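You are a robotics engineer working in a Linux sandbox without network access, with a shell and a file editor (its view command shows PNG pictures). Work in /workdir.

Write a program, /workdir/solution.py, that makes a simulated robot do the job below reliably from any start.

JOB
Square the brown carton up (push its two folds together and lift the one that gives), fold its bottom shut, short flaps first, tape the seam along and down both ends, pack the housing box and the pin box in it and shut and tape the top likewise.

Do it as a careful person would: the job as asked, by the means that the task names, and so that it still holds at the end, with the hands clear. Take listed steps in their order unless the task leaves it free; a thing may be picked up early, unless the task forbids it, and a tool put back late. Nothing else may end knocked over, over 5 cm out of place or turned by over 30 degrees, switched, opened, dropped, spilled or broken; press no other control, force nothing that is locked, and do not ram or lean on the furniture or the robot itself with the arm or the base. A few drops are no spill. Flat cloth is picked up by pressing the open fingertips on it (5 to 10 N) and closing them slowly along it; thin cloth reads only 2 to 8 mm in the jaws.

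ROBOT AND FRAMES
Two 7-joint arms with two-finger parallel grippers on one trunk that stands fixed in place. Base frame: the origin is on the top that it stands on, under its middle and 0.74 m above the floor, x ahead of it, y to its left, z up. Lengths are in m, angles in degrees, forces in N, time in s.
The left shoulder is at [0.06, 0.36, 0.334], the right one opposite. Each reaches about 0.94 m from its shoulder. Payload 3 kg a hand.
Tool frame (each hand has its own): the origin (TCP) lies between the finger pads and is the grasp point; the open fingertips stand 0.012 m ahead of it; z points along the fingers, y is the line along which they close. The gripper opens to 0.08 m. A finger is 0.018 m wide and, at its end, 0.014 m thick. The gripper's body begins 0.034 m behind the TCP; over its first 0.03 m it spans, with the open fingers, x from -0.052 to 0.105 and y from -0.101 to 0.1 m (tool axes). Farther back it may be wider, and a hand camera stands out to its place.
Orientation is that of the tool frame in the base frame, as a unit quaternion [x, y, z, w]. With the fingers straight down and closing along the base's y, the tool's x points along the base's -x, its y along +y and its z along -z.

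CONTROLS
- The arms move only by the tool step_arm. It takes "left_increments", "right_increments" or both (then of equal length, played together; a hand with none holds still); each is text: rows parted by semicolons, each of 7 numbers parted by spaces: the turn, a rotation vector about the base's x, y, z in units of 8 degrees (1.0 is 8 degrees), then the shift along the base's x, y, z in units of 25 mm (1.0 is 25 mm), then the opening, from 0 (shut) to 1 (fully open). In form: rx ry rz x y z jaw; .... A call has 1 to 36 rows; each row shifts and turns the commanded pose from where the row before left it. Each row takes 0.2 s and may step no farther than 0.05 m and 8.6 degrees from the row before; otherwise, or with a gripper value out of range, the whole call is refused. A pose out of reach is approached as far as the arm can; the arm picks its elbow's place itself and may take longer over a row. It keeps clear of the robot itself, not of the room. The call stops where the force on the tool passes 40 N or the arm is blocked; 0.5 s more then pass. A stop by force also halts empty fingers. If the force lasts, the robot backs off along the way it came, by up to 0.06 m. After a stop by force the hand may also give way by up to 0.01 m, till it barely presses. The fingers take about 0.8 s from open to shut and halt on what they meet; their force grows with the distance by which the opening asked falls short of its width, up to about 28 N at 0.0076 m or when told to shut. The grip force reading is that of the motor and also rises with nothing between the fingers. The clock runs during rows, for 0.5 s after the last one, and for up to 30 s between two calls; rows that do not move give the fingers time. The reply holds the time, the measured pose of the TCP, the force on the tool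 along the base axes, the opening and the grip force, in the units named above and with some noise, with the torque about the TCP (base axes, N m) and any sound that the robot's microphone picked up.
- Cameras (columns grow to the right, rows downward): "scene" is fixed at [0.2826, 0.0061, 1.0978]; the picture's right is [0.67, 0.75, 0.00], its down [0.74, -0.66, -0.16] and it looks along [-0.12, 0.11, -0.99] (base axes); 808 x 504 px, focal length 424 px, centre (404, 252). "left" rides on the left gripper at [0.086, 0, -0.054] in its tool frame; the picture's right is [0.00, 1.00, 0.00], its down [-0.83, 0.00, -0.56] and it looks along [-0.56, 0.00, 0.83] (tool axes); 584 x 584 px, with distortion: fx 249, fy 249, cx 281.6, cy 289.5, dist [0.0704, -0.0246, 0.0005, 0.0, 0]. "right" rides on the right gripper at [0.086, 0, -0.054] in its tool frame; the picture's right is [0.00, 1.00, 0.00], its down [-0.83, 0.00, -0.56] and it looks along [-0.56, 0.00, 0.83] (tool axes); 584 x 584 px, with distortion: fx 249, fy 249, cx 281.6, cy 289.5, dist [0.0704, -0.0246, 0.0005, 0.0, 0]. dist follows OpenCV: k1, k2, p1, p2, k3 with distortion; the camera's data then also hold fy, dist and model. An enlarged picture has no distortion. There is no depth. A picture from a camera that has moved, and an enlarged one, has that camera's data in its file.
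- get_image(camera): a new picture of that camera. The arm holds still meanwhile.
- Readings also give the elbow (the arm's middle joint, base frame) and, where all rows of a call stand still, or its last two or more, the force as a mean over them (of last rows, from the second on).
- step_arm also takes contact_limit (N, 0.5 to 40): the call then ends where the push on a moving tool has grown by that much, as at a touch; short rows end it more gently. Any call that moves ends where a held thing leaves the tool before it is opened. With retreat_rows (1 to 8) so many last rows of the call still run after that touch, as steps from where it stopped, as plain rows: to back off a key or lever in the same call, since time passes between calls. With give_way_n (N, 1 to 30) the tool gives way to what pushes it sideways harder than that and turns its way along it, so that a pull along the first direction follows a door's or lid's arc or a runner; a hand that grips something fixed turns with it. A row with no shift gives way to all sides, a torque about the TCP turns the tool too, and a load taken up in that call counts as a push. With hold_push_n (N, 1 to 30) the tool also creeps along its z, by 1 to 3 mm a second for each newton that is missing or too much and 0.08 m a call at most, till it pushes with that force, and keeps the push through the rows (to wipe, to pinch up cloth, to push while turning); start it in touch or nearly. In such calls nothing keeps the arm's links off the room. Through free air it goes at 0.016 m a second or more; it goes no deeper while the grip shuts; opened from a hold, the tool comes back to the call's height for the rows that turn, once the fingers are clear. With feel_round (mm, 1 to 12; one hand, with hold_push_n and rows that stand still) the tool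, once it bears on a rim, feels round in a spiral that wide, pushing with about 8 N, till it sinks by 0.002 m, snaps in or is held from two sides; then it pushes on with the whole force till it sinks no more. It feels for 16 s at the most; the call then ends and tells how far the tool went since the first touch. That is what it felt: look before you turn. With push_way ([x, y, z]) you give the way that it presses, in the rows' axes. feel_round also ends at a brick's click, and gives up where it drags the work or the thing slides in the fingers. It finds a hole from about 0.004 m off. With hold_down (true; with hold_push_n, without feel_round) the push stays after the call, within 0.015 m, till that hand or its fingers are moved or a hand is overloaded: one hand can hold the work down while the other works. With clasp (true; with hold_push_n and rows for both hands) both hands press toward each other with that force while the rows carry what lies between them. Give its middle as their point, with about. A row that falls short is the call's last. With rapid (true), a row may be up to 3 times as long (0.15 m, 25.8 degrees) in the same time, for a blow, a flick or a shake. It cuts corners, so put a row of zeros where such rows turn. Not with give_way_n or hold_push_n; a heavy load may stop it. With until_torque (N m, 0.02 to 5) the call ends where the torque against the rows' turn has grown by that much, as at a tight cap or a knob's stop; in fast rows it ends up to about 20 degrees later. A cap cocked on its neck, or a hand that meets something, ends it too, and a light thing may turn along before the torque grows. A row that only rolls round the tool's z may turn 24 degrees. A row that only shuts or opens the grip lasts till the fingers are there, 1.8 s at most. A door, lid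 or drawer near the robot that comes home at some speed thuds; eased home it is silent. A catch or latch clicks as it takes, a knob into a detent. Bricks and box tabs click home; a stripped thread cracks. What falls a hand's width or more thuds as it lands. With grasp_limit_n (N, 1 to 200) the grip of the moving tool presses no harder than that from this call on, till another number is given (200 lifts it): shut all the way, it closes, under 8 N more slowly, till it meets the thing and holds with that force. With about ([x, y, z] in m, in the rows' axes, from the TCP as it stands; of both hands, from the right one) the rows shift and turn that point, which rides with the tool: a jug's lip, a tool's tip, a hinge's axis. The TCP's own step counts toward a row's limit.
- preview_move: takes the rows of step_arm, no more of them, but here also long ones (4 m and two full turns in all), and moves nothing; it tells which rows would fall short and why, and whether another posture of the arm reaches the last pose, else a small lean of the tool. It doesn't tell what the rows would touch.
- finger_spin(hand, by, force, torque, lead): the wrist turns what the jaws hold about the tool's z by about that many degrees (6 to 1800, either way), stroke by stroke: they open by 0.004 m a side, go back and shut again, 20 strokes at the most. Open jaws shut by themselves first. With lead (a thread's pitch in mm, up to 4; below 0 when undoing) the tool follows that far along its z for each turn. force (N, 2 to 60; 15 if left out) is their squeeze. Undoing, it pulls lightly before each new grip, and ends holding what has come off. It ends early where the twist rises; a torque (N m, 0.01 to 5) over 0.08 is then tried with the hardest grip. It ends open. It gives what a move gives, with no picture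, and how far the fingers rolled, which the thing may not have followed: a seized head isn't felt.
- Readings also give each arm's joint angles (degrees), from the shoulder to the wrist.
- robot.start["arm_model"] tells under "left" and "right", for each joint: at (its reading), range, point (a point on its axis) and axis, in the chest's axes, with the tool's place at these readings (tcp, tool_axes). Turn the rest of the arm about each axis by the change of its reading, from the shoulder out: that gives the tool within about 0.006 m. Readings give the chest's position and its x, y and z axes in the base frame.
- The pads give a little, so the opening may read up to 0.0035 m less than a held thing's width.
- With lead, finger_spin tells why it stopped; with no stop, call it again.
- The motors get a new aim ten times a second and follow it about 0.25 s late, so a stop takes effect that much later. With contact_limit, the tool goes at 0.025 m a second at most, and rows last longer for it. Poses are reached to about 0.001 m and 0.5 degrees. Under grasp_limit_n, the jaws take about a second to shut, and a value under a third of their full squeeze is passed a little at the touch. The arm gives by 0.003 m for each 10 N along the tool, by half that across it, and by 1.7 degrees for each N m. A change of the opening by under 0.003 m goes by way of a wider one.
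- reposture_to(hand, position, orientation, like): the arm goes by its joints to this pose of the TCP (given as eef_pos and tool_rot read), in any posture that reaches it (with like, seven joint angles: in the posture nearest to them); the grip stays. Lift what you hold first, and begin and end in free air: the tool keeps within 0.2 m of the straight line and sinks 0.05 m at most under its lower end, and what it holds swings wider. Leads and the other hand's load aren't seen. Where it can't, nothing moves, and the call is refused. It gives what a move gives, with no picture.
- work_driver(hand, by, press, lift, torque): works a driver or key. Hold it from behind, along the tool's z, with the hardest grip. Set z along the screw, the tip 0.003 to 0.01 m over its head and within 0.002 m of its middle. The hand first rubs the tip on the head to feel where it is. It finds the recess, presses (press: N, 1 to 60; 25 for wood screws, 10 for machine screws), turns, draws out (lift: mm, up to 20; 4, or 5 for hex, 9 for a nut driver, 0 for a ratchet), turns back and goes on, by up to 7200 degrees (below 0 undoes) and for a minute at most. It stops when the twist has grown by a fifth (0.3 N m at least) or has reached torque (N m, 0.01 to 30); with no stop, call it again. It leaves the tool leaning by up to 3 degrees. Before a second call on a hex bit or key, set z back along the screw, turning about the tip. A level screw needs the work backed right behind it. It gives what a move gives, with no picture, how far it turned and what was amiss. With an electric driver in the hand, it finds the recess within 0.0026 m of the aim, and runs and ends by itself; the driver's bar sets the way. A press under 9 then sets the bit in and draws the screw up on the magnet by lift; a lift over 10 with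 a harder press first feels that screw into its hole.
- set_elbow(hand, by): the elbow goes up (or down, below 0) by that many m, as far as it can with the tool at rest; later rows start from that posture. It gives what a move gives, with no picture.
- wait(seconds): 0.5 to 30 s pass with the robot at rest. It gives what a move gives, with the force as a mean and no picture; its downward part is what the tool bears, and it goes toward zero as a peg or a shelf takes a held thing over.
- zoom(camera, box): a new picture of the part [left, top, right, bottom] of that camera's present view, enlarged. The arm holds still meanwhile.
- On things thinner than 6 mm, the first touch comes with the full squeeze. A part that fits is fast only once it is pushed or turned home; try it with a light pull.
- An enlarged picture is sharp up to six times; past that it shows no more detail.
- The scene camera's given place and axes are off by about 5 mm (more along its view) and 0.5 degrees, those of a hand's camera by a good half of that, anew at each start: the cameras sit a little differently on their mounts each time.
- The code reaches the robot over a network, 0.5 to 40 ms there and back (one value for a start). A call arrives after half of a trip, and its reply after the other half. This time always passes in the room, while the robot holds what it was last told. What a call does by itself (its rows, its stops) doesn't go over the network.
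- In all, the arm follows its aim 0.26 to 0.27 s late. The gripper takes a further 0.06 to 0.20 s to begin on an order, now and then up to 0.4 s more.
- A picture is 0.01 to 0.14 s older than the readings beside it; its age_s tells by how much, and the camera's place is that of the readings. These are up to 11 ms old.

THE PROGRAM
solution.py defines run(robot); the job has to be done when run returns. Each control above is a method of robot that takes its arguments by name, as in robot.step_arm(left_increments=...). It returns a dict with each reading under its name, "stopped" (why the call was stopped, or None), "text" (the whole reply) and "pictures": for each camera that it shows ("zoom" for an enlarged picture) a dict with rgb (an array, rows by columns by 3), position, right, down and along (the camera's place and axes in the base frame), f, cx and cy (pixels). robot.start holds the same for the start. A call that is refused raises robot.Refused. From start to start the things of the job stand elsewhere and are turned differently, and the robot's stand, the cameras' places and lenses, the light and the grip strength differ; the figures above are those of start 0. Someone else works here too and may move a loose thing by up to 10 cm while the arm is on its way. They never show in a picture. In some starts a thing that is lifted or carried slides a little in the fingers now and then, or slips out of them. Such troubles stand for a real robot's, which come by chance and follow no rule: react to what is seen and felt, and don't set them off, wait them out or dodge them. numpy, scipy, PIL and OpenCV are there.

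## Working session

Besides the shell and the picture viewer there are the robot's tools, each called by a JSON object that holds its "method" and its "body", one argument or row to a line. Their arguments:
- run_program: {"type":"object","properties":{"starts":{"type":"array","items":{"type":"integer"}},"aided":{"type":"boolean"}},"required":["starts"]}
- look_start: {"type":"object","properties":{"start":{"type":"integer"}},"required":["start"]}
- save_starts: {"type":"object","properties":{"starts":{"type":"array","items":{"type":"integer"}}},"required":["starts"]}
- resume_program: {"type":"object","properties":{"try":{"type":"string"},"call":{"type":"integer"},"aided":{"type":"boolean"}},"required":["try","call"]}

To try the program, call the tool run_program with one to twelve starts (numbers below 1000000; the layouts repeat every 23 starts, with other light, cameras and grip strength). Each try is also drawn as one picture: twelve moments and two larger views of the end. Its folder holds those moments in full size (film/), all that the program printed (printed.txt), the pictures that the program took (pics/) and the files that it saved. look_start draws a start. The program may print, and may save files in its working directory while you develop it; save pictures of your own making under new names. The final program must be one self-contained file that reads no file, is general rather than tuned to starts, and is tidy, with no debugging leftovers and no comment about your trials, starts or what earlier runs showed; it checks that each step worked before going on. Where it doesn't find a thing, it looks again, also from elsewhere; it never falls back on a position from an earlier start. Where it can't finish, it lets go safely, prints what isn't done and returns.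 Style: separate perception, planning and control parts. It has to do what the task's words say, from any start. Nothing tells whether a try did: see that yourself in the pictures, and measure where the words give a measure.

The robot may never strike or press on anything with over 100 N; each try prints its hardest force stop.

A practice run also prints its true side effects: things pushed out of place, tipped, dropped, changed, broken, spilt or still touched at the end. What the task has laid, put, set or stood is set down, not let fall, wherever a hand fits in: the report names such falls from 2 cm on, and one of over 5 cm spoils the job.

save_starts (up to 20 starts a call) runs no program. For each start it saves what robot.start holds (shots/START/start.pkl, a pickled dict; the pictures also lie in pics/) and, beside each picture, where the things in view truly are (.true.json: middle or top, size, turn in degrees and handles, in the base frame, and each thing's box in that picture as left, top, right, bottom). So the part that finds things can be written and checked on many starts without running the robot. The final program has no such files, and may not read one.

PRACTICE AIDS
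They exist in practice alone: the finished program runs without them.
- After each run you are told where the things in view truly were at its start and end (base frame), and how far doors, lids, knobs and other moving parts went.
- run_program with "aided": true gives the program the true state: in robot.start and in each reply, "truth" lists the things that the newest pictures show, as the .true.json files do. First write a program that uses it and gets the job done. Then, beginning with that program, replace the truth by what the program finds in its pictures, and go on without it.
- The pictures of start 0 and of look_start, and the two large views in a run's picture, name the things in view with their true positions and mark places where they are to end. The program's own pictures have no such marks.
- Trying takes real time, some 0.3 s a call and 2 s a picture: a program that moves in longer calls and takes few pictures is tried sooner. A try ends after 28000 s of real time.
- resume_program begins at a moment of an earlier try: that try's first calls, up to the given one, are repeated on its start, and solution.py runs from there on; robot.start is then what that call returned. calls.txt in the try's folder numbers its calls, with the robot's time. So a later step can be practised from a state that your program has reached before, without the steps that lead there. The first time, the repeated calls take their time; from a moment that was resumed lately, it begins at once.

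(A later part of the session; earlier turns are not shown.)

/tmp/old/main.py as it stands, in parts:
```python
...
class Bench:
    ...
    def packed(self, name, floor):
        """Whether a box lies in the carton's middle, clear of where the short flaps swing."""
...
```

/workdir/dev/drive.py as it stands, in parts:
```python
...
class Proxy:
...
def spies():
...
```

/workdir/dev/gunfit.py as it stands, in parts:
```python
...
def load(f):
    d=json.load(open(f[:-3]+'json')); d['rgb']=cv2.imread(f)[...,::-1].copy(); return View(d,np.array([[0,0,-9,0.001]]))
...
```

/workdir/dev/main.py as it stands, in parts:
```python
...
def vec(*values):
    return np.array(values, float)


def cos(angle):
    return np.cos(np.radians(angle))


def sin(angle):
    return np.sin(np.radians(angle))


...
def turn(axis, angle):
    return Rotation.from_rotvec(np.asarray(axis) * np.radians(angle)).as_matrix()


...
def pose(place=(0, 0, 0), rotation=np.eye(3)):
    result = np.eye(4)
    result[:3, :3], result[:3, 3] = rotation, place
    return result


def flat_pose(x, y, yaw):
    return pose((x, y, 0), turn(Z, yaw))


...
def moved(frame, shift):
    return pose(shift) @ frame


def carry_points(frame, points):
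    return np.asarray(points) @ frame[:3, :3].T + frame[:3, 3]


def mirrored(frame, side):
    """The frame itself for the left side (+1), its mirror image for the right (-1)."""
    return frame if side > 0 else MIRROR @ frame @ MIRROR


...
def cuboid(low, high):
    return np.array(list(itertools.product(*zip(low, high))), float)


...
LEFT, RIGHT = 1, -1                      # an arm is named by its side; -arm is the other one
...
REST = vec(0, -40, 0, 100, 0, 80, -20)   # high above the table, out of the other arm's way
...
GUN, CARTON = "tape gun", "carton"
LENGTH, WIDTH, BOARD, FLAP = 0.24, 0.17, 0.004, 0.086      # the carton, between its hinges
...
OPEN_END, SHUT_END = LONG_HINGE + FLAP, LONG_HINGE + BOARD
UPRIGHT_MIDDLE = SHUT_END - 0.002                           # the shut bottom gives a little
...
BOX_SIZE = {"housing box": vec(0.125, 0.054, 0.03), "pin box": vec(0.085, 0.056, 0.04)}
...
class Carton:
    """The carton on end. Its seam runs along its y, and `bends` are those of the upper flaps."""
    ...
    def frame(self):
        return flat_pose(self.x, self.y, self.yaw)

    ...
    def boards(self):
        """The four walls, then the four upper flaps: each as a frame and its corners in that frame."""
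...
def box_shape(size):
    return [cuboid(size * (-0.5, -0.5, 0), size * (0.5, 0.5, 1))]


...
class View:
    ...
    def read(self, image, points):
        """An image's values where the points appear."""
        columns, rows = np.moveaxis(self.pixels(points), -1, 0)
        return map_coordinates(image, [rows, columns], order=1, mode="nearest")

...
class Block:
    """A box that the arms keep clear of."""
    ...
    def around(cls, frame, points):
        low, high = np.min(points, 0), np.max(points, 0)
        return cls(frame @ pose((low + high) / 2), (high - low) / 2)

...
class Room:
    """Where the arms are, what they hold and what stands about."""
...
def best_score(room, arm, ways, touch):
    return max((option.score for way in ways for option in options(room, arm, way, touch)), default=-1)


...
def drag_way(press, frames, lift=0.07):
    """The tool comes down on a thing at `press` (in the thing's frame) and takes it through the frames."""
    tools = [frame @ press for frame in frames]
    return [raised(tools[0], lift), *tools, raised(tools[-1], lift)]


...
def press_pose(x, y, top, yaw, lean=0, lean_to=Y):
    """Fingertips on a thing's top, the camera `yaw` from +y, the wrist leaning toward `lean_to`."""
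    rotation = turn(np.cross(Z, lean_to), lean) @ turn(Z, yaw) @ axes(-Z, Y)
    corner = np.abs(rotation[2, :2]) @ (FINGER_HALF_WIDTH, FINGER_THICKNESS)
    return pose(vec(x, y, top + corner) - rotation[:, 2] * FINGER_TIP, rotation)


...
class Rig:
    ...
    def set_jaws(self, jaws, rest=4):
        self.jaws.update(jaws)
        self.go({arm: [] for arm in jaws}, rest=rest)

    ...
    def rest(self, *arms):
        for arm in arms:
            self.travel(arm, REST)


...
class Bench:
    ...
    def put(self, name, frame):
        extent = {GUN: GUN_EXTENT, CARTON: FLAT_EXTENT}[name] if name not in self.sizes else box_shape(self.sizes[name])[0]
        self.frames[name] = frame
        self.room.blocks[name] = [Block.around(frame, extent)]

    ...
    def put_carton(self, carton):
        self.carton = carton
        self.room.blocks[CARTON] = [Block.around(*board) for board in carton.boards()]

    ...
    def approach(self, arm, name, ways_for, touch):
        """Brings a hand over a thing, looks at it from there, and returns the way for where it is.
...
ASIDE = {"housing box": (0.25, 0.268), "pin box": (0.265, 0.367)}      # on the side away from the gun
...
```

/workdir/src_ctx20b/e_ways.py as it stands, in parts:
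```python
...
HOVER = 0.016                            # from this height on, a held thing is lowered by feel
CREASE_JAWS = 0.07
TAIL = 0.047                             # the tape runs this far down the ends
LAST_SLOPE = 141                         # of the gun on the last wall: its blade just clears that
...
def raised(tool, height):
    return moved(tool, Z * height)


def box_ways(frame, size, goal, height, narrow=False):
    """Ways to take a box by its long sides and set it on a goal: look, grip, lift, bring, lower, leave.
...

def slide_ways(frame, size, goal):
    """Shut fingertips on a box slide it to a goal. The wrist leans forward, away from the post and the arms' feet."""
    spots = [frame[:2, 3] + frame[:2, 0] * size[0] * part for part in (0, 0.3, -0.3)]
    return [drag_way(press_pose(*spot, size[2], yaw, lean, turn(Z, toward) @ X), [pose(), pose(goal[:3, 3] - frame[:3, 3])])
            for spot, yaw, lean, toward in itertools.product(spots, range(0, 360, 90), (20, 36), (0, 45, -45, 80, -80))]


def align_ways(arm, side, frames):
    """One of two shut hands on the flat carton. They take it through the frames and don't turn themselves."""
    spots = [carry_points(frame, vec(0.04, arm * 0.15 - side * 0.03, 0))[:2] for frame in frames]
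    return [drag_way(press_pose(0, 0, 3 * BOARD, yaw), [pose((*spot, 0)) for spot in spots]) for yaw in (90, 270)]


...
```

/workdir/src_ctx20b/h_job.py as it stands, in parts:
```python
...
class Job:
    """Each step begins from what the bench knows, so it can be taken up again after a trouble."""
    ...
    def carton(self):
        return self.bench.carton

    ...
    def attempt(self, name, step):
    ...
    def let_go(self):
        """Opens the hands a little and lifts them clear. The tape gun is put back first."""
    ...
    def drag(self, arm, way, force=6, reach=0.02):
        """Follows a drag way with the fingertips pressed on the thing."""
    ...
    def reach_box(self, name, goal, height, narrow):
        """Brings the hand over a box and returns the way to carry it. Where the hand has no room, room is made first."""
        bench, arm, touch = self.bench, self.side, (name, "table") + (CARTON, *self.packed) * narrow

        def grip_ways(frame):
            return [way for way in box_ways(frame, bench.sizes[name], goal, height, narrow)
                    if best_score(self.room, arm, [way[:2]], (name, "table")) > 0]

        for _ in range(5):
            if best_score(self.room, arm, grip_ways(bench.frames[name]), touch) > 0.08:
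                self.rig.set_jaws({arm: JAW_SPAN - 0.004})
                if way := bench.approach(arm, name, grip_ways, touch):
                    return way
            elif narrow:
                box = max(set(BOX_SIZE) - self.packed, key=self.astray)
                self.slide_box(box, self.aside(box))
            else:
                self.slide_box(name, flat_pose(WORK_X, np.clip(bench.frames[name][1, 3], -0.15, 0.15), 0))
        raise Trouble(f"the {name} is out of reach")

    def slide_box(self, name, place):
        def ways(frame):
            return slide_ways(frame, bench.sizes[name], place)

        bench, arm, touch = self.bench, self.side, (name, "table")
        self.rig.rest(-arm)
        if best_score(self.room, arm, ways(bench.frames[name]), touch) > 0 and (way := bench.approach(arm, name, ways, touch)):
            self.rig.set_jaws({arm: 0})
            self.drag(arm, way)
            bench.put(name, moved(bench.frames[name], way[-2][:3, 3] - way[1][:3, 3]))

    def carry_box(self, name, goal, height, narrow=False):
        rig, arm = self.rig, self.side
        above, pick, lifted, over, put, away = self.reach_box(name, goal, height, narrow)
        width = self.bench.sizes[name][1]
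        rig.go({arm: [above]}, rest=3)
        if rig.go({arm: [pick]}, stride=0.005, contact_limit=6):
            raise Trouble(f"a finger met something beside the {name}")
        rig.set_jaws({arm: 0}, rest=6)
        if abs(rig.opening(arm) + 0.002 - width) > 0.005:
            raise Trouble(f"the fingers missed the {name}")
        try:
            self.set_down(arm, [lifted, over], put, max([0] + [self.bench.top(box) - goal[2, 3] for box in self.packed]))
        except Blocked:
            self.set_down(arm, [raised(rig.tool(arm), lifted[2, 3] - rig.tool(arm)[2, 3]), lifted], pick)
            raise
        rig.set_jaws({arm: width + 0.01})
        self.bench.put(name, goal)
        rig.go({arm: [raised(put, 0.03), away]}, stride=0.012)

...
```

```bash
cd /workdir && cat src/f_control.py; grep -n "def press_pose" -A12 src/*.py; cat dev/wrapper.py | head -80; nproc
```

```text
# ======================================================================================
# Control
# ======================================================================================

class Rig:
    """The robot's controls in terms of poses. It keeps the arms of its room up to date."""

    def __init__(self, robot):
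        self.robot, self.readings, self.sounds = robot, {}, []
        self.room = Room({})
        self._note(robot.start)
        self.jaws = dict.fromkeys(ARM_NAME, JAW_SPAN)
        self.corrections = {}            # of the hands' cameras

    def _note(self, reply):
        self.readings.update(reply)
        self.room.joints.update({arm: np.array(self._read(arm, "joint angles")) for arm in ARM_NAME})
        for line in reply.get("text", "").splitlines():
            if line.startswith("heard"):
                self.sounds += re.findall("rip|snap", line)
        return reply

    def _read(self, arm, name):
        return self.readings[f"{ARM_NAME[arm]}_{name}"]

    def _judge(self, reply, exact=True):
        """Whether a call has ended at a touch that was asked for. Other stops are troubles."""
        stop = self._note(reply)["stopped"]
        if stop and "held thing left" in stop:
            raise Slipped("a thing slipped out of the fingers")
        if stop and "as much as was asked" not in stop:
            raise Blocked(stop)
        if exact and "out of reach" in reply["text"]:
            raise Blocked("an arm fell short of its aim")
        return bool(stop)

    def tool(self, arm):
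        return pose(self._read(arm, "eef_pos"), Rotation.from_quat(self._read(arm, "tool_rot")).as_matrix())

    def force(self, arm):
        return np.array(self._read(arm, "contact_force"))

    def opening(self, arm):
        return self._read(arm, "opening")

    def grip(self, arm):
        return self._read(arm, "grasp_force")

    def view(self, arm=None):
        """A new view from a hand's camera, or from the scene camera."""
        camera = ARM_NAME.get(arm, "scene")
        picture = self._note(self.robot.get_image(camera=camera))["pictures"][camera]
        return View(picture, self.room.blockers(arm), self.corrections.get(arm, pose()))

    def play(self, ways, stride=0.02, swing=5, rest=1, exact=True, **manner):
        """Shifts and turns each hand as its way does, from wherever it is aimed now."""
        rows = {arm: [] for arm in ways}
        for leg in range(max(map(len, ways.values())) - 1):
            ends = {arm: [way[min(leg + i, len(way) - 1)] for i in (0, 1)] for arm, way in ways.items()}
            count = max(steps_between(*pair, stride, swing) for pair in ends.values())
            for arm, pair in ends.items():
                shift, spin = difference(*pair)
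                rows[arm] += [np.r_[spin / 8, shift / 0.025] / count] * count
        for arm in ways:
            rows[arm] = [" ".join(f"{value:.5f}" for value in (*row, self.jaws[arm] / JAW_SPAN))
                         for row in rows[arm] + [np.zeros(6)] * rest]
        for first in range(0, max(map(len, rows.values())), 36):
            increments = {f"{ARM_NAME[arm]}_increments": "; ".join(rows[arm][first:first + 36]) for arm in ways}
            try:
                if self._judge(self.robot.step_arm(**increments, **manner), exact):
                    return True
            except self.robot.Refused as refusal:
                raise Blocked(f"a move was refused: {refusal}") from refusal
        return False

    def go(self, ways, **manner):
        """Leads each hand from where it is through the poses of its way."""
        return self.play({arm: [self.tool(arm), *way] for arm, way in ways.items()}, **manner)

    def shift(self, arm, by, **manner):
        return self.go({arm: [moved(self.tool(arm), by)]}, **manner)

    def feel(self, arm, by, force=2.5, stride=0.002):
        """Creeps along a shift till the tool touches something; tells whether it has."""
        return self.shift(arm, by, stride=stride, contact_limit=force)

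    def bear(self, arm, direction, force, way=None, rest=8, **manner):
        """Pushes in a direction with a steady force, at rest or along a way."""
        self.play({arm: way or [self.tool(arm)]}, rest=rest, hold_push_n=force,
                  push_way=[float(value) for value in direction], **manner)

    def set_jaws(self, jaws, rest=4):
        self.jaws.update(jaws)
        self.go({arm: [] for arm in jaws}, rest=rest)

    def travel(self, arm, goal):
        """Takes an arm to a posture, round whatever is in the way."""
        for attempt in range(10):
            for corner in route(self.room, arm, goal, seed=attempt) or ():
                if not self._swing(arm, corner, 20 if attempt else 55):
                    break
            there = steps_between(self.tool(arm), tool_pose(arm, goal), 0.02, 5) == 1
            if np.abs(self.room.joints[arm] - goal).max() < (25 if there else 12):
                return
        raise Blocked(f"the {ARM_NAME[arm]} arm found no way")

    def _swing(self, arm, goal, most):
        """A straight joint move in pieces; tells whether the arm has kept to it.

        Where a piece is refused, the tool alone is led a little on.
        """
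        start = self.room.joints[arm]
        for joints in np.linspace(start, goal, int(np.ceil((np.abs(goal - start).max() - 0.3) / most)) + 1)[1:]:
            tool = tool_pose(arm, joints)
            try:
                self._judge(self.robot.reposture_to(
                    hand=ARM_NAME[arm], position=tool[:3, 3].tolist(), like=joints.tolist(),
                    orientation=Rotation.from_matrix(tool[:3, :3]).as_quat().tolist()))
            except self.robot.Refused:
                line = np.linspace(self.room.joints[arm], joints, 6)[1:]
                self.go({arm: [tool_pose(arm, q) for q in line if np.abs(q - self.room.joints[arm]).max() <= 20]}, exact=False)
                return False
            if np.abs(self.room.joints[arm] - joints).max() > 20:
                return False
        return True

    def begin(self, arm, ways, touch=()):
        """Takes an arm to the beginning of the best of the ways, and returns that way."""
        found = [option for way in ways for option in options(self.room, arm, way, touch)]
        for option in ranked(self.room, arm, found)[:4]:
            if route(self.room, arm, option.path[0]):
                self.travel(arm, option.path[0])
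                return option.way
        raise Blocked(f"the {ARM_NAME[arm]} arm cannot get at it")

    def onward(self, arm, ways, touch):
        """The best of the ways for an arm to go on from where it is, or None."""
        here, starts = self.tool(arm), self.room.joints[arm][None]
        found = ranked(self.room, arm, [option for way in ways for option in options(self.room, arm, [here, *way], touch, starts)])
        return found[0].way[1:] if found else None

    def begin_both(self, ways, touch):
        """Likewise for both arms, each with its own list of ways."""
        pair = paired(self.room, ways, touch)
        if not pair:
            raise Blocked("the arms cannot both get at it")
        self.rest(list(pair)[1])
        for arm, option in pair.items():
            self.travel(arm, option.path[0])
        return {arm: option.way for arm, option in pair.items()}

    def rest(self, *arms):
        for arm in arms:
            self.travel(arm, REST)
src/e_ways.py:125:def press_pose(x, y, top, yaw, lean=0, lean_to=Y):
src/e_ways.py-126-    """Fingertips on a thing's top, the camera `yaw` from +y, the wrist leaning toward `lean_to`."""
src/e_ways.py-127-    rotation = turn(np.cross(Z, lean_to), lean) @ turn(Z, yaw) @ axes(-Z, Y)
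src/e_ways.py-128-    corner = np.abs(rotation[2, :2]) @ (FINGER_HALF_WIDTH, FINGER_THICKNESS)
src/e_ways.py-129-    return pose(vec(x, y, top + corner) - rotation[:, 2] * FINGER_TIP, rotation)
src/e_ways.py-130-
src/e_ways.py-131-
src/e_ways.py-132-def hold_spots():
src/e_ways.py-133-    """Distance from the seam and height over the top of a spot near a long flap's edge, as that is shut."""
src/e_ways.py-134-    spots = [on_flap(0.072, bend) for bend in np.linspace(SPRUNG, 90, 10)]
src/e_ways.py-135-    return [(WIDTH / 2 - spot[1], spot[2] - BOARD) for spot in spots]
src/e_ways.py-136-
src/e_ways.py-137-
import sys; sys.path.insert(0,'/workdir/dev'); import drive
def run(robot):
    drive.quiet(robot,verbose=True)
2
```

```bash
cd /workdir && grep -n "LEFT, RIGHT =\|^REST\|^BASE_SPHERES\|^POST_SPHERES\|^FINGER" src/a_base.py; cat dev/drive.py | head -70; python3 - <<'E'
import json,glob,os
fs=sorted(glob.glob('/workdir/runs/119_start199/pics/*.json'),key=lambda f:int(os.path.basename(f).split('_')[0]))
for f in fs[-22:]:
    p=json.load(open(f)); print(os.path.basename(f),[round(x,3) for x in p['position']],[round(x,2) for x in p['along']])
E
sed -n 490,545p runs/119_start199/calls.txt
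```

```text
122:LEFT, RIGHT = 1, -1                      # an arm is named by its side; -arm is the other one
128:REST = vec(0, -40, 0, 100, 0, 80, -20)   # high above the table, out of the other arm's way
135:BASE_SPHERES = np.array([[x, y, z, r] for y in (-0.36, 0.36) for x, z, r in (
137:POST_SPHERES = np.array([[0, 0, 0.03, 0.055], [0, 0, 0.08, 0.055], [0.03, 0, 0.14, 0.035],
"""dev harness: logs, pickles the job at each stage, resumes."""
import sys,pickle,json,time,os,traceback,glob
sys.path.insert(0,'/workdir/dev')
import numpy as np, main
from main import *
np.set_printoptions(precision=4,suppress=True,linewidth=200)
class Proxy:
    def __init__(s,robot,n0=0,verbose=False):
        s._r=robot; s.n=n0; s.start=robot.start; s.Refused=robot.Refused; s.truth=robot.start.get('truth'); s.verbose=verbose; s.t=robot.start['time_s']; s.pic=0
    def __getattr__(s,name):
        f=getattr(s._r,name)
        def call(**kw):
            try: r=f(**kw)
            except s.Refused as e:
                print(f'   [{s.n}] REFUSED {name} {str(e)[:60]}',*(refusal(kw) if name=='reposture_to' else ())); raise
            s.n+=1; s.t=r.get('time_s',s.t)
            if name in('get_image','zoom'):
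                s.pic+=1
                if 'truth' in r: s.truth=r['truth']
                if kw.get('camera')=='scene': print(f'   [{s.n}|pic{s.pic}] scene',truth('carton'))
            extra=[l[:260] for l in r.get('text','').split('\n') if name in('step_arm','reposture_to','wait') and l and not l.startswith(('time_s','left_','right_','chest')) and 'so far' not in l and 'joints allow' not in l]
            if name=='step_arm' and (s.verbose or [e for e in extra if 'as much as' not in e]):
                hs=[h for h in('left','right') if h+'_increments' in kw or np.linalg.norm(r.get(h+'_contact_force',0))>8]
                print(f'   [{s.n}]',*[f"{h[0]} p{np.round(r[h+'_eef_pos'],4).tolist()} F{r[h+'_contact_force']} o{r[h+'_opening']}{' T%s'%r[h+'_wrist_torque'][0] if r[h+'_grasp_force']>15 else ''}{' M%s'%np.round(r[h+'_mean force'],1).tolist() if h+'_mean force' in r else ''}{' g%.0f'%r[h+'_grasp_force'] if r[h+'_grasp_force']>15 else ''} q{np.round(r[h+'_joint angles']).astype(int).tolist()}" for h in hs],{k:v for k,v in kw.items() if 'incr' not in k and k!='push_way'} or '',*extra)
            elif name=='reposture_to' and (hs:=[h for h in('left','right') if np.linalg.norm(r.get(h+'_contact_force',0))>8]): print(f'   [{s.n}]',*[f"{h[0]} p{np.round(r[h+'_eef_pos'],4).tolist()} F{r[h+'_contact_force']} rp" for h in hs],*extra)
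            elif extra and name!='step_arm': print(f'   [{s.n}] {name}',*extra)
            if PEEK[0] and name=='step_arm' and JOB[0].holds_gun() and abs(JOB[0].rig.tool(JOB[0].side)[1,3])<0.4: peek(s,r)
            return r
        return call
PEEK=[False]
def peek(s,r):
    job=JOB[0]; job.rig._note(r); T={}
    for c in('scene',ARM_NAME[-job.side]):
        q=s._r.get_image(camera=c); s.n+=1; T.update({t['name']:t for t in q['truth']})
    G=job.rig.tool(job.side)@np.linalg.inv(gun_grip())
    pickle.dump((G,T,job.carton),open(f'peek_{s.n:04d}.pkl','wb'))
P=None; QUIET=[False]; JOB=[None]
def refusal(kw):
    import sc
    job=JOB[0]; arm=1 if kw['hand']=='left' else -1; a=job.room.joints[arm]; b=np.array(kw['like']); o=Option(0,None,np.linspace(a,b,10))
    return kw['hand'],a.round().astype(int).tolist(),b.round().astype(int).tolist(),sc.parts(job.room,arm,o),sc.who(job.room,arm,o)
def short(n): return n.replace('brown carton','C').replace(' bottom flap','B').replace(' top flap','T').replace(' wall','W').replace('left','l').replace('right','r').replace('front','f').replace('back','k').replace(' ','')
def truth(*keys):
    if keys==('carton',):
        T={short(t['name']):t for t in P.truth or [] if 'carton' in t['name']}
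        W=[np.array(T[k]['centre']) for k in('ClW','CrW','CfW','CkW') if k in T]
        return ' '.join(f"{k[1:]}:"+(f"{t['now']:.0f}" if 'now' in t else f"{t.get('centre',t.get('top'))},{t.get('yaw')}") for k,t in sorted(T.items()))
    return ' '.join(f"{short(t['name'])}:"+(f"{t['now']:.0f}" if 'now' in t else f"{t.get('centre',t.get('top'))},{t.get('yaw')}"+(f",t{t['tilt']}" if t.get('tilt') else '')) for t in sorted(P.truth or [],key=lambda t:t['name']) if any(k in t['name'] for k in keys))
def spy(name,keys):
    f=getattr(main,name)
    def g(*a,**k):
        r=f(*a,**k); m=r[-1] if isinstance(r,tuple) else r
        if name in('fit_tube','fit_carton'):
            v=a[0]; pickle.dump((name,(v.rgb,v.frame,v.focal,v.centre,v.lens,v.blockers),a[1:],P.truth),open(f'fit_{P.n:04d}.pkl','wb'))
        if QUIET[0]: return r
        if name=='find_box': keys[:]=[{'blue':'housing','green':'pin box'}[a[1]]]
        print(f'   [{P.n}|pic{P.pic}] {name}',(f'{m.values.round(3).tolist()} a{m.agreement:.2f} v{m.visible:.2f}' if isinstance(m,Match) else f'{m.x:.4f} {m.y:.4f} {m.yaw:.2f}' if isinstance(m,Carton) else m),'|',truth(*keys)); return r
    setattr(main,name,g)
def spies():
    for n,k in (('find_box',['box']),('find_gun',['gun']),('find_flat_carton',['carton']),('fit_tube',['carton']),('fit_carton',['carton'])): spy(n,k)
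    for n in('seam_taped','end_taped'): spy(n,[])
    rk=main.ranked
    def ranked(room,arm,found):
        r=rk(room,arm,found)
        if not r or r[0].score<0.5: print(f'   [{P.n}] plan {ARM_NAME[arm]}',f'{r[0].score:.2f} {r[0].path[0].round().astype(int).tolist()}' if r else f'NONE best {max([o.score for o in found],default=-9):.2f}')
        return r
    main.ranked=ranked
def run(robot,resume=None,until=None,verbose=False,extra=None,once=True):
    global P
    spies()
460_left.json [0.19, 0.058, 0.497] [0.0, -0.56, -0.83]
467_left.json [0.218, -0.286, 0.324] [0.03, 0.56, -0.83]
475_right.json [0.206, 0.178, 0.326] [0.21, -0.52, -0.83]
481_left.json [0.19, 0.058, 0.496] [0.0, -0.56, -0.83]
491_left.json [0.2, 0.107, 0.496] [0.0, -0.56, -0.83]
500_left.json [0.199, 0.107, 0.496] [0.0, -0.57, -0.82]
509_left.json [0.2, 0.107, 0.496] [0.0, -0.57, -0.82]
511_left.json [0.182, 0.393, 0.504] [0.4, -0.4, -0.83]
532_left.json [0.125, 0.076, 0.412] [0.4, -0.4, -0.83]
534_left.json [0.129, 0.077, 0.413] [0.4, -0.4, -0.83]
540_right.json [0.313, 0.27, 0.219] [-0.56, -0.01, -0.83]
554_left.json [0.203, 0.108, 0.412] [0.0, -0.56, -0.83]
556_left.json [0.205, 0.107, 0.412] [0.0, -0.56, -0.83]
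563_right.json [0.351, 0.367, 0.229] [-0.56, 0.0, -0.83]
581_left.json [0.205, 0.106, 0.412] [0.0, -0.56, -0.83]
588_right.json [0.349, 0.366, 0.229] [-0.56, -0.0, -0.83]
604_left.json [0.205, 0.106, 0.412] [0.0, -0.56, -0.83]
612_left.json [0.205, 0.106, 0.413] [0.0, -0.56, -0.83]
626_left.json [0.206, 0.106, 0.412] [-0.0, -0.56, -0.83]
641_left.json [0.205, 0.106, 0.412] [0.0, -0.56, -0.83]
655_left.json [0.204, 0.106, 0.412] [0.0, -0.56, -0.83]
663_left.json [0.205, 0.106, 0.412] [0.01, -0.56, -0.83]
490 1040.4 s step_arm
491 1042.0 s step_arm
492 1046.7 s step_arm
493 1048.6 s reposture_to
494 1050.6 s reposture_to
495 1052.3 s reposture_to
496 1053.9 s reposture_to
497 1054.0 s get_image
498 1055.0 s reposture_to
499 1055.1 s get_image
500 1057.1 s reposture_to
501 1058.9 s reposture_to
502 1060.6 s step_arm
503 1063.5 s reposture_to
504 1065.3 s reposture_to
505 1067.9 s reposture_to
506 1067.9 s get_image
507 1069.5 s step_arm
508 1076.0 s step_arm
509 1078.0 s step_arm
510 1085.3 s step_arm
511 1087.8 s step_arm
512 1088.6 s reposture_to
513 1090.2 s reposture_to
514 1091.7 s reposture_to
515 1094.6 s reposture_to
516 1096.5 s reposture_to
517 1099.5 s reposture_to
518 1102.2 s reposture_to
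519 1105.2 s reposture_to
520 1107.9 s reposture_to
521 1109.7 s reposture_to
522 1111.3 s reposture_to
523 1111.3 s get_image
524 1113.2 s reposture_to
525 1114.8 s reposture_to
526 1117.2 s step_arm
527 1119.3 s reposture_to
528 1121.1 s reposture_to
529 1122.9 s reposture_to
530 1122.9 s get_image
531 1123.9 s reposture_to
532 1125.8 s reposture_to
533 1127.7 s reposture_to
534 1129.6 s reposture_to
535 1132.2 s step_arm
536 1135.9 s step_arm
537 1136.7 s reposture_to
538 1138.9 s reposture_to
539 1140.8 s reposture_to
540 1142.8 s reposture_to
541 1144.6 s reposture_to
542 1145.4 s reposture_to
543 1147.2 s reposture_to
544 1148.8 s reposture_to
545 1148.8 s get_image
```

```bash
cd /workdir && cat > dev/wall.py <<'E'
import sys,time; sys.path.insert(0,'/workdir/dev')
from main import *
side=RIGHT
c=Carton(0.204,0.003,0,UPRIGHT_MIDDLE)
room=Room({LEFT:REST.copy(),RIGHT:REST.copy()})
room.blocks[CARTON]=[Block.around(*b) for b in c.boards()]
name='pin box'
goal=mirrored(flat_pose(*ASIDE[name],0),-side)
for size in (vec(0.085,0.056,0.04),vec(0.085,0.04,0.056)):
  fr=flat_pose(0.217,0.127+size[1]/2+0.003,0)
  room.blocks[name]=[Block.around(fr,box_shape(size)[0])]
  for arm in (RIGHT,LEFT):
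    t=time.time(); res=[]
    for a,b in ((0,0),(0,0.3),(0.3,0.3),(-0.3,0.3)):
        spot=fr[:2,3]+fr[:2,0]*size[0]*a+fr[:2,1]*size[1]*b
        for yaw,lean,tow in itertools.product(range(0,360,90),(20,36),(0,45,80)):
            for nm,by in (('aside',goal[:3,3]-fr[:3,3]),('y5',Y*0.05)):
                w=drag_way(press_pose(*spot,size[2],yaw,lean,turn(Z,tow)@X),[pose(),pose(by)])
                s=best_score(room,arm,[w],(name,'table'))
                if s>0: res.append((round(s,2),a,b,yaw,lean,tow,nm))
    print(size,arm,round(time.time()-t,1),sorted(res,reverse=True)[:14])
E
timeout 200 python3 dev/wall.py
```

```text
[0.085 0.056 0.04 ] -1 2.7 [(np.float64(0.77), 0.3, 0.3, 0, 36, 45, 'y5'), (np.float64(0.77), 0, 0.3, 0, 36, 45, 'y5'), (np.float64(0.52), 0.3, 0.3, 0, 20, 80, 'y5'), (np.float64(0.44), 0.3, 0.3, 0, 36, 80, 'y5'), (np.float64(0.25), 0.3, 0.3, 0, 20, 45, 'y5'), (np.float64(0.25), 0, 0.3, 0, 20, 45, 'y5'), (np.float64(0.21), 0, 0, 0, 36, 45, 'y5'), (np.float64(0.17), 0, 0.3, 0, 20, 80, 'y5'), (np.float64(0.17), 0, 0, 0, 36, 80, 'y5'), (np.float64(0.16), -0.3, 0.3, 0, 20, 45, 'y5'), (np.float64(0.14), -0.3, 0.3, 0, 36, 45, 'y5'), (np.float64(0.12), 0.3, 0.3, 270, 36, 80, 'y5'), (np.float64(0.12), 0.3, 0.3, 90, 36, 80, 'y5'), (np.float64(0.0), 0, 0.3, 270, 36, 80, 'y5')]
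[0.085 0.056 0.04 ] 1 2.2 [(np.float64(0.52), 0.3, 0.3, 0, 20, 80, 'y5'), (np.float64(0.44), 0.3, 0.3, 0, 36, 80, 'y5'), (np.float64(0.35), 0.3, 0.3, 0, 36, 45, 'aside'), (np.float64(0.21), 0.3, 0.3, 0, 36, 45, 'y5'), (np.float64(0.18), 0, 0.3, 0, 20, 45, 'y5'), (np.float64(0.16), -0.3, 0.3, 0, 20, 45, 'y5'), (np.float64(0.12), 0.3, 0.3, 270, 36, 80, 'y5'), (np.float64(0.12), 0.3, 0.3, 90, 36, 80, 'y5'), (np.float64(0.12), 0, 0.3, 270, 36, 80, 'y5'), (np.float64(0.12), 0, 0, 0, 36, 80, 'y5')]
[0.085 0.04  0.056] -1 2.8 [(np.float64(0.69), 0.3, 0.3, 0, 36, 80, 'y5'), (np.float64(0.35), 0.3, 0.3, 0, 36, 45, 'y5'), (np.float64(0.35), 0, 0.3, 0, 36, 45, 'y5'), (np.float64(0.35), -0.3, 0.3, 0, 36, 45, 'y5'), (np.float64(0.33), 0, 0, 0, 36, 80, 'y5'), (np.float64(0.1), 0.3, 0.3, 0, 20, 80, 'y5'), (np.float64(0.1), 0, 0.3, 0, 20, 80, 'y5'), (np.float64(0.09), 0, 0.3, 0, 36, 80, 'y5'), (np.float64(0.07), -0.3, 0.3, 0, 20, 80, 'y5')]
[0.085 0.04  0.056] 1 2.4 [(np.float64(0.51), 0.3, 0.3, 0, 36, 80, 'y5'), (np.float64(0.35), 0.3, 0.3, 0, 36, 45, 'aside'), (np.float64(0.24), 0.3, 0.3, 0, 36, 45, 'y5'), (np.float64(0.1), 0.3, 0.3, 0, 20, 80, 'y5'), (np.float64(0.02), 0, 0.3, 0, 36, 80, 'y5'), (np.float64(0.02), 0, 0.3, 0, 20, 80, 'y5'), (np.float64(0.02), 0, 0, 0, 36, 80, 'y5')]
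```

```bash
cd /workdir && python3 - <<'E'
import re
p='src/e_ways.py'; s=open(p).read()
old=s[s.index('def slide_ways'):s.index('def align_ways')]
new='''def slide_ways(frame, size, goal, cramped=False):
    """Shut fingertips on a box slide it to a goal. The wrist leans forward, away from the post and the arms' feet.

    Where it is `cramped`, they may bear beside the box's middle, and take it only the first bit of the way.
    """
    by = goal[:3, 3] - frame[:3, 3]
    if cramped:
        by *= FIRST_BIT / max(np.linalg.norm(by), FIRST_BIT)
    spots = [carry_points(frame, size * (along, across, 0))[:2]
             for along in (0, 0.3, -0.3) for across in ((0, 0.15, -0.15) if cramped else (0,))]
    return [drag_way(press_pose(*spot, size[2], yaw, lean, turn(Z, toward) @ X), [pose(), pose(by)])
            for spot, yaw, lean, toward in itertools.product(spots, range(0, 360, 90), (20, 36), (0, 45, -45, 80, -80))]


'''
s=s.replace(old,new).replace('''CREASE_JAWS = 0.07
''','''FIRST_BIT = 0.05                         # a slide this long brings a box clear of a wall
CREASE_JAWS = 0.07
''',1)
open(p,'w').write(s)
p='src/h_job.py'; s=open(p).read()
old=s[s.index('    def slide_box'):s.index('    def carry_box')]
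new='''    def slide_box(self, name, place):
        def ways(frame):
            return slide_ways(frame, bench.sizes[name], place, cramped)

        bench, arm, touch = self.bench, self.side, (name, "table")
        self.rig.rest(-arm)
        for cramped in (False, True):
            if best_score(self.room, arm, ways(bench.frames[name]), touch) > 0:
                if way := bench.approach(arm, name, ways, touch):
                    self.rig.set_jaws({arm: 0})
                    self.drag(arm, way)
                    bench.put(name, moved(bench.frames[name], way[-2][:3, 3] - way[1][:3, 3]))
                return

'''
s=s.replace(old,new); open(p,'w').write(s)
E
python3 dev/build.py
cat > dev/wall2.py <<'E'
import sys,time; sys.path.insert(0,'/workdir/dev')
from main import *
side=int(sys.argv[1]); arm=side
c=Carton(0.204,0.0,0,UPRIGHT_MIDDLE)
room=Room({LEFT:REST.copy(),RIGHT:REST.copy()})
room.blocks[CARTON]=[Block.around(*b) for b in c.boards()]
hb='housing box'; room.blocks[hb]=[Block.around(raised(c.frame,BOARD),box_shape(BOX_SIZE[hb])[0])]
name='pin box'; size=BOX_SIZE[name]
aside=mirrored(flat_pose(*ASIDE[name],0),-side); goal=raised(c.frame,0.034)
for x,gap,yaw in ((0.217,0.003,0),(0.18,0.003,0),(0.26,0.003,0),(0.22,0.003,45),(0.22,0.003,90),(0.22,0.025,10),(0.24,0.05,-20)):
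    ext=abs(size[0]/2*sin(yaw))+abs(size[1]/2*cos(yaw))
    fr=flat_pose(x,-side*(0.124+ext+gap),yaw); log=[]
    for i in range(5):
        room.blocks[name]=[Block.around(fr,box_shape(size)[0])]
        g=[w for w in box_ways(fr,size,goal,c.middle+OPEN_END+0.015,True) if best_score(room,arm,[w[:2]],(name,'table'))>0]
        s=best_score(room,arm,g,(name,'table',CARTON,hb))
        if s>0.08: log.append(f'grip {s:.2f}'); break
        for cr in (False,True):
            W=slide_ways(fr,size,aside,cr); s=best_score(room,arm,W,(name,'table'))
            if s>0: log.append(f'{"short" if cr else "whole"} {s:.2f}'); fr=moved(fr,W[0][-2][:3,3]-W[0][1][:3,3]); break
        else: log.append('STUCK'); break
    print(side,x,gap,yaw,log,flush=True)
E
(timeout 150 python3 dev/wall2.py -1 > /tmp/w1.txt &  timeout 150 python3 dev/wall2.py 1 > /tmp/w2.txt; wait); cat /tmp/w1.txt /tmp/w2.txt; sed -n 70,140p dev/drive.py
```

```text
-1 0.217 0.003 0 ['short 0.91', 'whole 0.59', 'grip 0.29']
-1 0.18 0.003 0 ['short 0.49', 'whole 0.58', 'grip 0.29']
-1 0.26 0.003 0 ['short 1.05', 'whole 0.95', 'grip 0.29']
-1 0.22 0.003 45 ['whole 0.28', 'grip 0.38']
-1 0.22 0.003 90 ['whole 0.21', 'whole 1.49', 'whole 1.49', 'whole 1.49', 'whole 1.49']
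-1 0.22 0.025 10 ['whole 0.15', 'grip 0.29']
-1 0.24 0.05 -20 ['whole 0.74', 'grip 0.32']
1 0.217 0.003 0 ['short 0.91', 'whole 0.59', 'grip 0.29']
1 0.18 0.003 0 ['short 0.49', 'whole 0.58', 'grip 0.29']
1 0.26 0.003 0 ['short 1.05', 'whole 0.95', 'grip 0.29']
1 0.22 0.003 45 ['whole 0.13', 'grip 0.30']
1 0.22 0.003 90 ['whole 0.21', 'whole 1.49', 'whole 1.49', 'whole 1.49', 'whole 1.49']
1 0.22 0.025 10 ['whole 0.15', 'grip 0.35']
1 0.24 0.05 -20 ['whole 0.95', 'grip 0.30']
    spies()
    if resume:
        k,n,job=pickle.load(open(f'/workdir/runs/{resume[0]}/state_{resume[1]}.pkl','rb')); P=Proxy(robot,n,verbose); job.rig.robot=P; patch(job)
    else: k=0; P=Proxy(robot,0,verbose); job=Job(P)
    steps=job.steps(); JOB[0]=job
    try:
        for i in range(k,len(steps)+1):
            job.rig.robot=None; pickle.dump((i,P.n,job),open(f'state_{i}.pkl','wb')); job.rig.robot=P
            if i==len(steps) or i==until: print(f'== reached {i} call {P.n} t {P.t:.0f}'); break
            print(f'== {i} {steps[i][0]} call {P.n} t {P.t:.0f}'); QUIET[0]=i==0
            if once: steps[i][1]()
            elif not job.attempt(*steps[i]): print('GAVE UP'); break
        if extra: extra(job,P)
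    except Exception:
        print('FAILED',''.join(traceback.format_exc().splitlines(True)[-9:]))
def patch(job):
    b=job.bench
    job.rig.sounds=[]; job.rig.__dict__.setdefault('corrections',{}); job.__dict__.setdefault('gun_room',0.4)
def job_at(robot,tr,stage,n=0,verbose=False):
    global P
    spies()
    k,_,job=pickle.load(open(f'/workdir/runs/{tr}/state_{stage}.pkl','rb')); P=Proxy(robot,n,verbose); job.rig.robot=P; patch(job); job.rig._note(robot.start); JOB[0]=job
    return job
def quiet(robot,**k):
    out=sys.stdout; t=time.time()
    with open('log.txt','w',buffering=1) as f:
        sys.stdout=f
        try: run(robot,**{'once':False,**k})
        finally: sys.stdout=out
    L=open('log.txt').read().split('\n'); print(*[l[:170] for l in L if l.startswith(('While','GAVE','FAILED','== reached','main.','Not done')) or 'Error' in l][-12:],f'real {time.time()-t:.0f}s',sep='\n')
```

```bash
cd /workdir && cat > dev/wall3.py <<'E'
import sys,time; sys.path.insert(0,'/workdir/dev')
from main import *
name=sys.argv[1]; side=-1; arm=side
c=Carton(0.204,0.0,0,UPRIGHT_MIDDLE)
room=Room({LEFT:REST.copy(),RIGHT:REST.copy()})
room.blocks[CARTON]=[Block.around(*b) for b in c.boards()]
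hb='housing box'; size=BOX_SIZE[name]
if name==hb: room.blocks['pin box']=[Block.around(flat_pose(*ASIDE['pin box'],0),box_shape(BOX_SIZE['pin box'])[0])]; goal=raised(c.frame,BOARD)
else: room.blocks[hb]=[Block.around(raised(c.frame,BOARD),box_shape(BOX_SIZE[hb])[0])]; goal=raised(c.frame,0.034)
aside=flat_pose(*ASIDE[name],0)
for place in ((ASIDE[name],(0.25,0.268),(0.28,0.3)) if name!=hb else (ASIDE[name],(0.28,0.25))):
  out=[]
  for yaw in range(-75,91,15):
    fr=flat_pose(*place,yaw); room.blocks[name]=[Block.around(fr,box_shape(size)[0])]
    W=box_ways(fr,size,goal,c.middle+OPEN_END+0.015,True)
    g=[w for w in W if best_score(room,arm,[w[:2]],(name,'table'))>0]
    s=best_score(room,arm,g,(name,'table',CARTON)+(hb,)*(name!=hb))
    t=best_score(room,arm,box_ways(fr,size,aside,0.045),(name,'table'))
    out.append(f'{yaw}:{s:.2f}/{t:.2f}')
  print(name,place,*out,flush=True)
E
(timeout 150 python3 dev/wall3.py 'pin box' > /tmp/w1.txt &  timeout 150 python3 dev/wall3.py 'housing box' > /tmp/w2.txt; wait); cat /tmp/w1.txt /tmp/w2.txt
```

```text
pin box (0.265, 0.367) -75:0.03/0.06 -60:0.30/0.30 -45:0.30/0.30 -30:0.32/0.32 -15:0.34/0.34 0:0.29/0.35 15:0.29/0.36 30:0.36/0.37 45:0.38/0.37 60:0.40/0.36 75:0.15/0.08 90:-1.00/-0.02
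pin box (0.25, 0.268) -75:0.40/0.38 -60:0.40/0.32 -45:0.40/0.33 -30:0.40/0.38 -15:0.40/0.38 0:0.40/0.38 15:0.40/0.31 30:0.40/0.34 45:0.39/0.32 60:0.19/0.17 75:0.23/0.21 90:0.34/0.38
pin box (0.28, 0.3) -75:0.40/0.38 -60:0.40/0.38 -45:0.40/0.37 -30:0.40/0.37 -15:0.40/0.31 0:0.40/0.32 15:0.40/0.38 30:0.40/0.37 45:0.40/0.37 60:0.40/0.36 75:0.40/0.38 90:0.40/0.38
housing box (0.25, 0.268) -75:0.29/0.32 -60:0.40/0.41 -45:0.32/0.32 -30:0.40/0.41 -15:0.40/0.41 0:0.40/0.41 15:0.40/0.41 30:0.24/0.24 45:0.32/0.32 60:0.32/0.32 75:0.31/0.13 90:0.11/0.15
housing box (0.28, 0.25) -75:0.40/0.41 -60:0.40/0.41 -45:0.40/0.41 -30:0.40/0.41 -15:0.37/0.41 0:0.40/0.24 15:0.40/0.41 30:0.40/0.41 45:0.40/0.41 60:0.40/0.41 75:0.40/0.41 90:0.40/0.41
```

```bash
cd /workdir && python3 - <<'E'
p='src/h_job.py'; s=open(p).read()
old='''                self.slide_box(box, self.aside(box))
            else:'''
new='''                self.slide_box(box, self.aside("housing box" if self.packed else box))      # that place is the roomier one
            else:'''
assert s.count(old)==1
open(p,'w').write(s.replace(old,new))
E
python3 dev/build.py
sed -i "s/aside=mirrored(flat_pose(\*ASIDE\[name\],0),-side)/aside=mirrored(flat_pose(*ASIDE[hb],0),-side)/; s/(0.24,0.05,-20))/(0.24,0.05,-20),(0.265,0.2,90))/" dev/wall2.py
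(timeout 100 python3 dev/wall2.py -1 > /tmp/w1.txt &  timeout 100 python3 dev/wall2.py 1 > /tmp/w2.txt; wait); cat /tmp/w1.txt /tmp/w2.txt
cat > solution.py <<'E'
import sys,traceback; sys.path.insert(0,'/workdir/dev'); import drive,main
from main import *
def run(robot):
    drive.spies(); P=drive.P=drive.Proxy(robot,511,True); job=Job(P); drive.JOB[0]=job; b=job.bench
    b.side=RIGHT; b.put_carton(Carton(0.204,0.003,0,UPRIGHT_MIDDLE))
    b.put('housing box',raised(b.carton.frame,BOARD)); job.packed.add('housing box'); b.put('pin box',job.aside('pin box'))
    b.room.blocks['leaflet']=[Block.around(flat_pose(0.40,-0.05,0),cuboid((0,-0.21,0),(0.2,0.21,0.27)))]
    try:
        job.let_go(); print('RESULT',job.attempt('pack',job.pack_boxes)); job.rig.rest(LEFT,RIGHT)
    except Exception: print(traceback.format_exc())
E
```

```text
-1 0.217 0.003 0 ['whole 0.27', 'grip 0.40']
-1 0.18 0.003 0 ['whole 0.25', 'grip 0.40']
-1 0.26 0.003 0 ['whole 0.76', 'grip 0.40']
-1 0.22 0.003 45 ['whole 1.02', 'grip 0.39']
-1 0.22 0.003 90 ['whole 0.70', 'grip 0.34']
-1 0.22 0.025 10 ['whole 1.09', 'grip 0.40']
-1 0.24 0.05 -20 ['whole 1.39', 'grip 0.40']
-1 0.265 0.2 90 ['whole 1.35', 'grip 0.34']
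1 0.217 0.003 0 ['whole 0.27', 'grip 0.40']
1 0.18 0.003 0 ['whole 0.25', 'grip 0.40']
1 0.26 0.003 0 ['whole 0.76', 'grip 0.40']
1 0.22 0.003 45 ['whole 0.94', 'grip 0.40']
1 0.22 0.003 90 ['whole 0.70', 'grip 0.34']
1 0.22 0.025 10 ['whole 1.09', 'grip 0.40']
1 0.24 0.05 -20 ['whole 1.36', 'grip 0.40']
1 0.265 0.2 90 ['whole 1.35', 'grip 0.34']
```

{"method": "resume_program", "body": {
  "try": "119_start199",
  "call": 511,
  "aided": true
}}

```text
start 199: the program ran to its end; ended at 1209 s after 65 calls; force stops 0; side effects: none; picture: runs/120_start199/film.png
truly, at the start (base frame, m): housing box middle [0.043, 0.199, 0.015], turned -159.0 degrees; brown carton inside top [0.124, -0.112, 0.089], turned -80.0 degrees; pin box middle [0.192, 0.217, 0.02], turned -22.0 degrees; leaflet middle [0.49, -0.091, 0.133], turned -76.0 degrees; brown carton back top flap middle [0.289, -0.256, 0.012], turned to 0.0 degrees (shut 90.0, open 0.0); clipboard middle [0.5, 0.38, 0.009], turned -84.0 degrees; brown carton front top flap middle [0.26, -0.088, 0.002], turned to 0.0 degrees (shut 90.0, open 0.0); brown carton left top flap middle [0.25, -0.054, 0.009], turned to 0.0 degrees (shut 90.0, open 0.0); brown carton back wall middle [0.196, -0.272, 0.012], turned to 178.0 degrees (shut 90.0, open 0.0); red tape gun middle [0.246, -0.492, 0.029], turned 3.0 degrees
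truly, at the end (base frame, m): brown carton middle [0.291, 0.003, 0.053], turned -90.0 degrees; housing box middle [0.204, 0.002, 0.019], turned 180.0 degrees; pin box middle [0.177, -0.007, 0.054], turned 1.0 degrees
truly, parts that move: brown carton back top flap turns from 90 (shut) to 0 (open) degrees: 0 at the start, 0 to 2.8 on the way, 0.9 at the end; brown carton front top flap turns from 90 (shut) to 0 (open) degrees: 0 at the start, -1 to 4.2 on the way, -1 at the end; brown carton left top flap turns from 90 (shut) to 0 (open) degrees: 0 at the start, 0 to 0 on the way, 0 at the end; brown carton back wall turns from 90 (shut) to 0 (open) degrees: 178 at the start, 45 to 178 on the way, 92 at the end; brown carton left wall turns from 90 (shut) to 0 (open) degrees: 2 at the start, 2 to 135 on the way, 88 at the end; brown carton left bottom flap turns from 90 (shut) to 0 (open) degrees: 0 at the start, -0.5 to 164.8 on the way, 91.2 at the end; brown carton front bottom flap turns from 90 (shut) to 0 (open) degrees: 0 at the start, -0.9 to 90.4 on the way, 90.3 at the end; brown carton back bottom flap turns from 90 (shut) to 0 (open) degrees: 0 at the start, 0 to 90.4 on the way, 89.9 at the end
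.39 [52, 37, 19, 98, 3, 80, -201]
   [555|pic5] find_box [0.0, 0.0, 0.0] a0.00 v0.00 | pinbox:[0.249, 0.245, 0.02],16.0
   [555|pic5] find_box [0.0, 0.0, 0.0] a0.00 v0.00 | pinbox:[0.249, 0.245, 0.02],16.0
   [555|pic5] find_box [0.0, 0.0, 0.0] a0.00 v0.00 | pinbox:[0.249, 0.245, 0.02],16.0
   [557|pic6] find_box [0.252, 0.245, 16.229] a1.00 v1.00 | pinbox:[0.249, 0.245, 0.02],16.0
   [557|pic6] find_box [0.253, 0.246, 26.288] a0.49 v1.00 | pinbox:[0.249, 0.245, 0.02],16.0
   [557|pic6] find_box [0.265, 0.249, 16.347] a0.57 v1.00 | pinbox:[0.249, 0.245, 0.02],16.0
   [558] r p[0.2632, 0.1734, 0.3599] F[-0.3, 0.4, -0.2] o0.0764 M[0.1, -0.2, -0.0] q[50, 3, 20, 111, -1, 66, -155] 
   [558] plan right 0.38 [60, 26, 13, 108, -8, 47, -119]
   [560|pic7] find_box [0.249, 0.243, 16.105] a1.00 v1.00 | pinbox:[0.249, 0.245, 0.02],16.0
   [560|pic7] find_box [0.251, 0.244, 6.161] a0.30 v1.00 | pinbox:[0.249, 0.245, 0.02],16.0
   [560|pic7] find_box [0.266, 0.249, 17.013] a0.72 v1.00 | pinbox:[0.249, 0.245, 0.02],16.0
   [560] plan right 0.34 [61, 26, 12, 108, -7, 47, -119]
   [561] r p[0.2469, 0.2421, 0.1741] F[-0.1, -0.6, -0.3] o0.0764 M[-0.1, -0.0, -0.2] q[62, 25, 12, 109, -7, 46, -119] 
   [562] r p[0.2473, 0.2436, 0.0362] F[-0.5, 0.3, -0.2] o0.0764 q[63, 41, 10, 106, -12, 34, -115] {'contact_limit': 6}
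   [563] r p[0.2474, 0.2434, 0.0365] F[-0.1, -0.1, 0.0] o0.0558 T0.01 M[0.1, -0.3, 0.1] g40 q[63, 41, 10, 107, -12, 34, -115] 
   [564] r p[0.1779, -0.0051, 0.1803] F[0.2, -0.4, -1.6] o0.0558 T0.0 g40 q[60, -14, 13, 160, 5, 34, -113] 
   [565] r p[0.176, -0.0053, 0.0825] F[-0.6, -0.9, -2.3] o0.0558 T-0.01 g40 q[58, 5, 13, 160, -5, 15, -105] 
   [566] r p[0.1763, -0.0065, 0.0747] F[0.3, 0.4, -2.3] o0.0558 T-0.03 g40 q[58, 7, 12, 160, -7, 13, -103] {'contact_limit': 2.5} stopped in row 6 (right hand): the force on the tool changed by as much as was asked; the commanded pose now lies on the row's line, as far along as the tool got
   [567] r p[0.1765, -0.0058, 0.0745] F[0.5, 0.8, -0.1] o0.0659 M[0.1, -0.2, -0.2] q[58, 7, 12, 160, -8, 13, -103] 
   [568] r p[0.1779, -0.0028, 0.2683] F[0.3, -0.1, -0.6] o0.0659 q[59, -26, 13, 155, 8, 51, -115] 
   [573|pic8] fit_carton [0.204, -0.003, 0.365, 2.133, 0.103, 1.888, 0.165, 0.514] a0.91 v1.00 | :[0.291, 0.003, 0.053],-90.0 fB:90 fT:-1 inside:[0.204, 0.003, 0.008],-90.0 kB:90 kT:1 kW:92 lB:91 lT:0 lW:88 rB:92 rT:0 rW:88
   [573|pic8] find_box [0.177, -0.008, 180.796] a0.98 v1.00 | pinbox:[0.177, -0.007, 0.054],1.0
RESULT True
```

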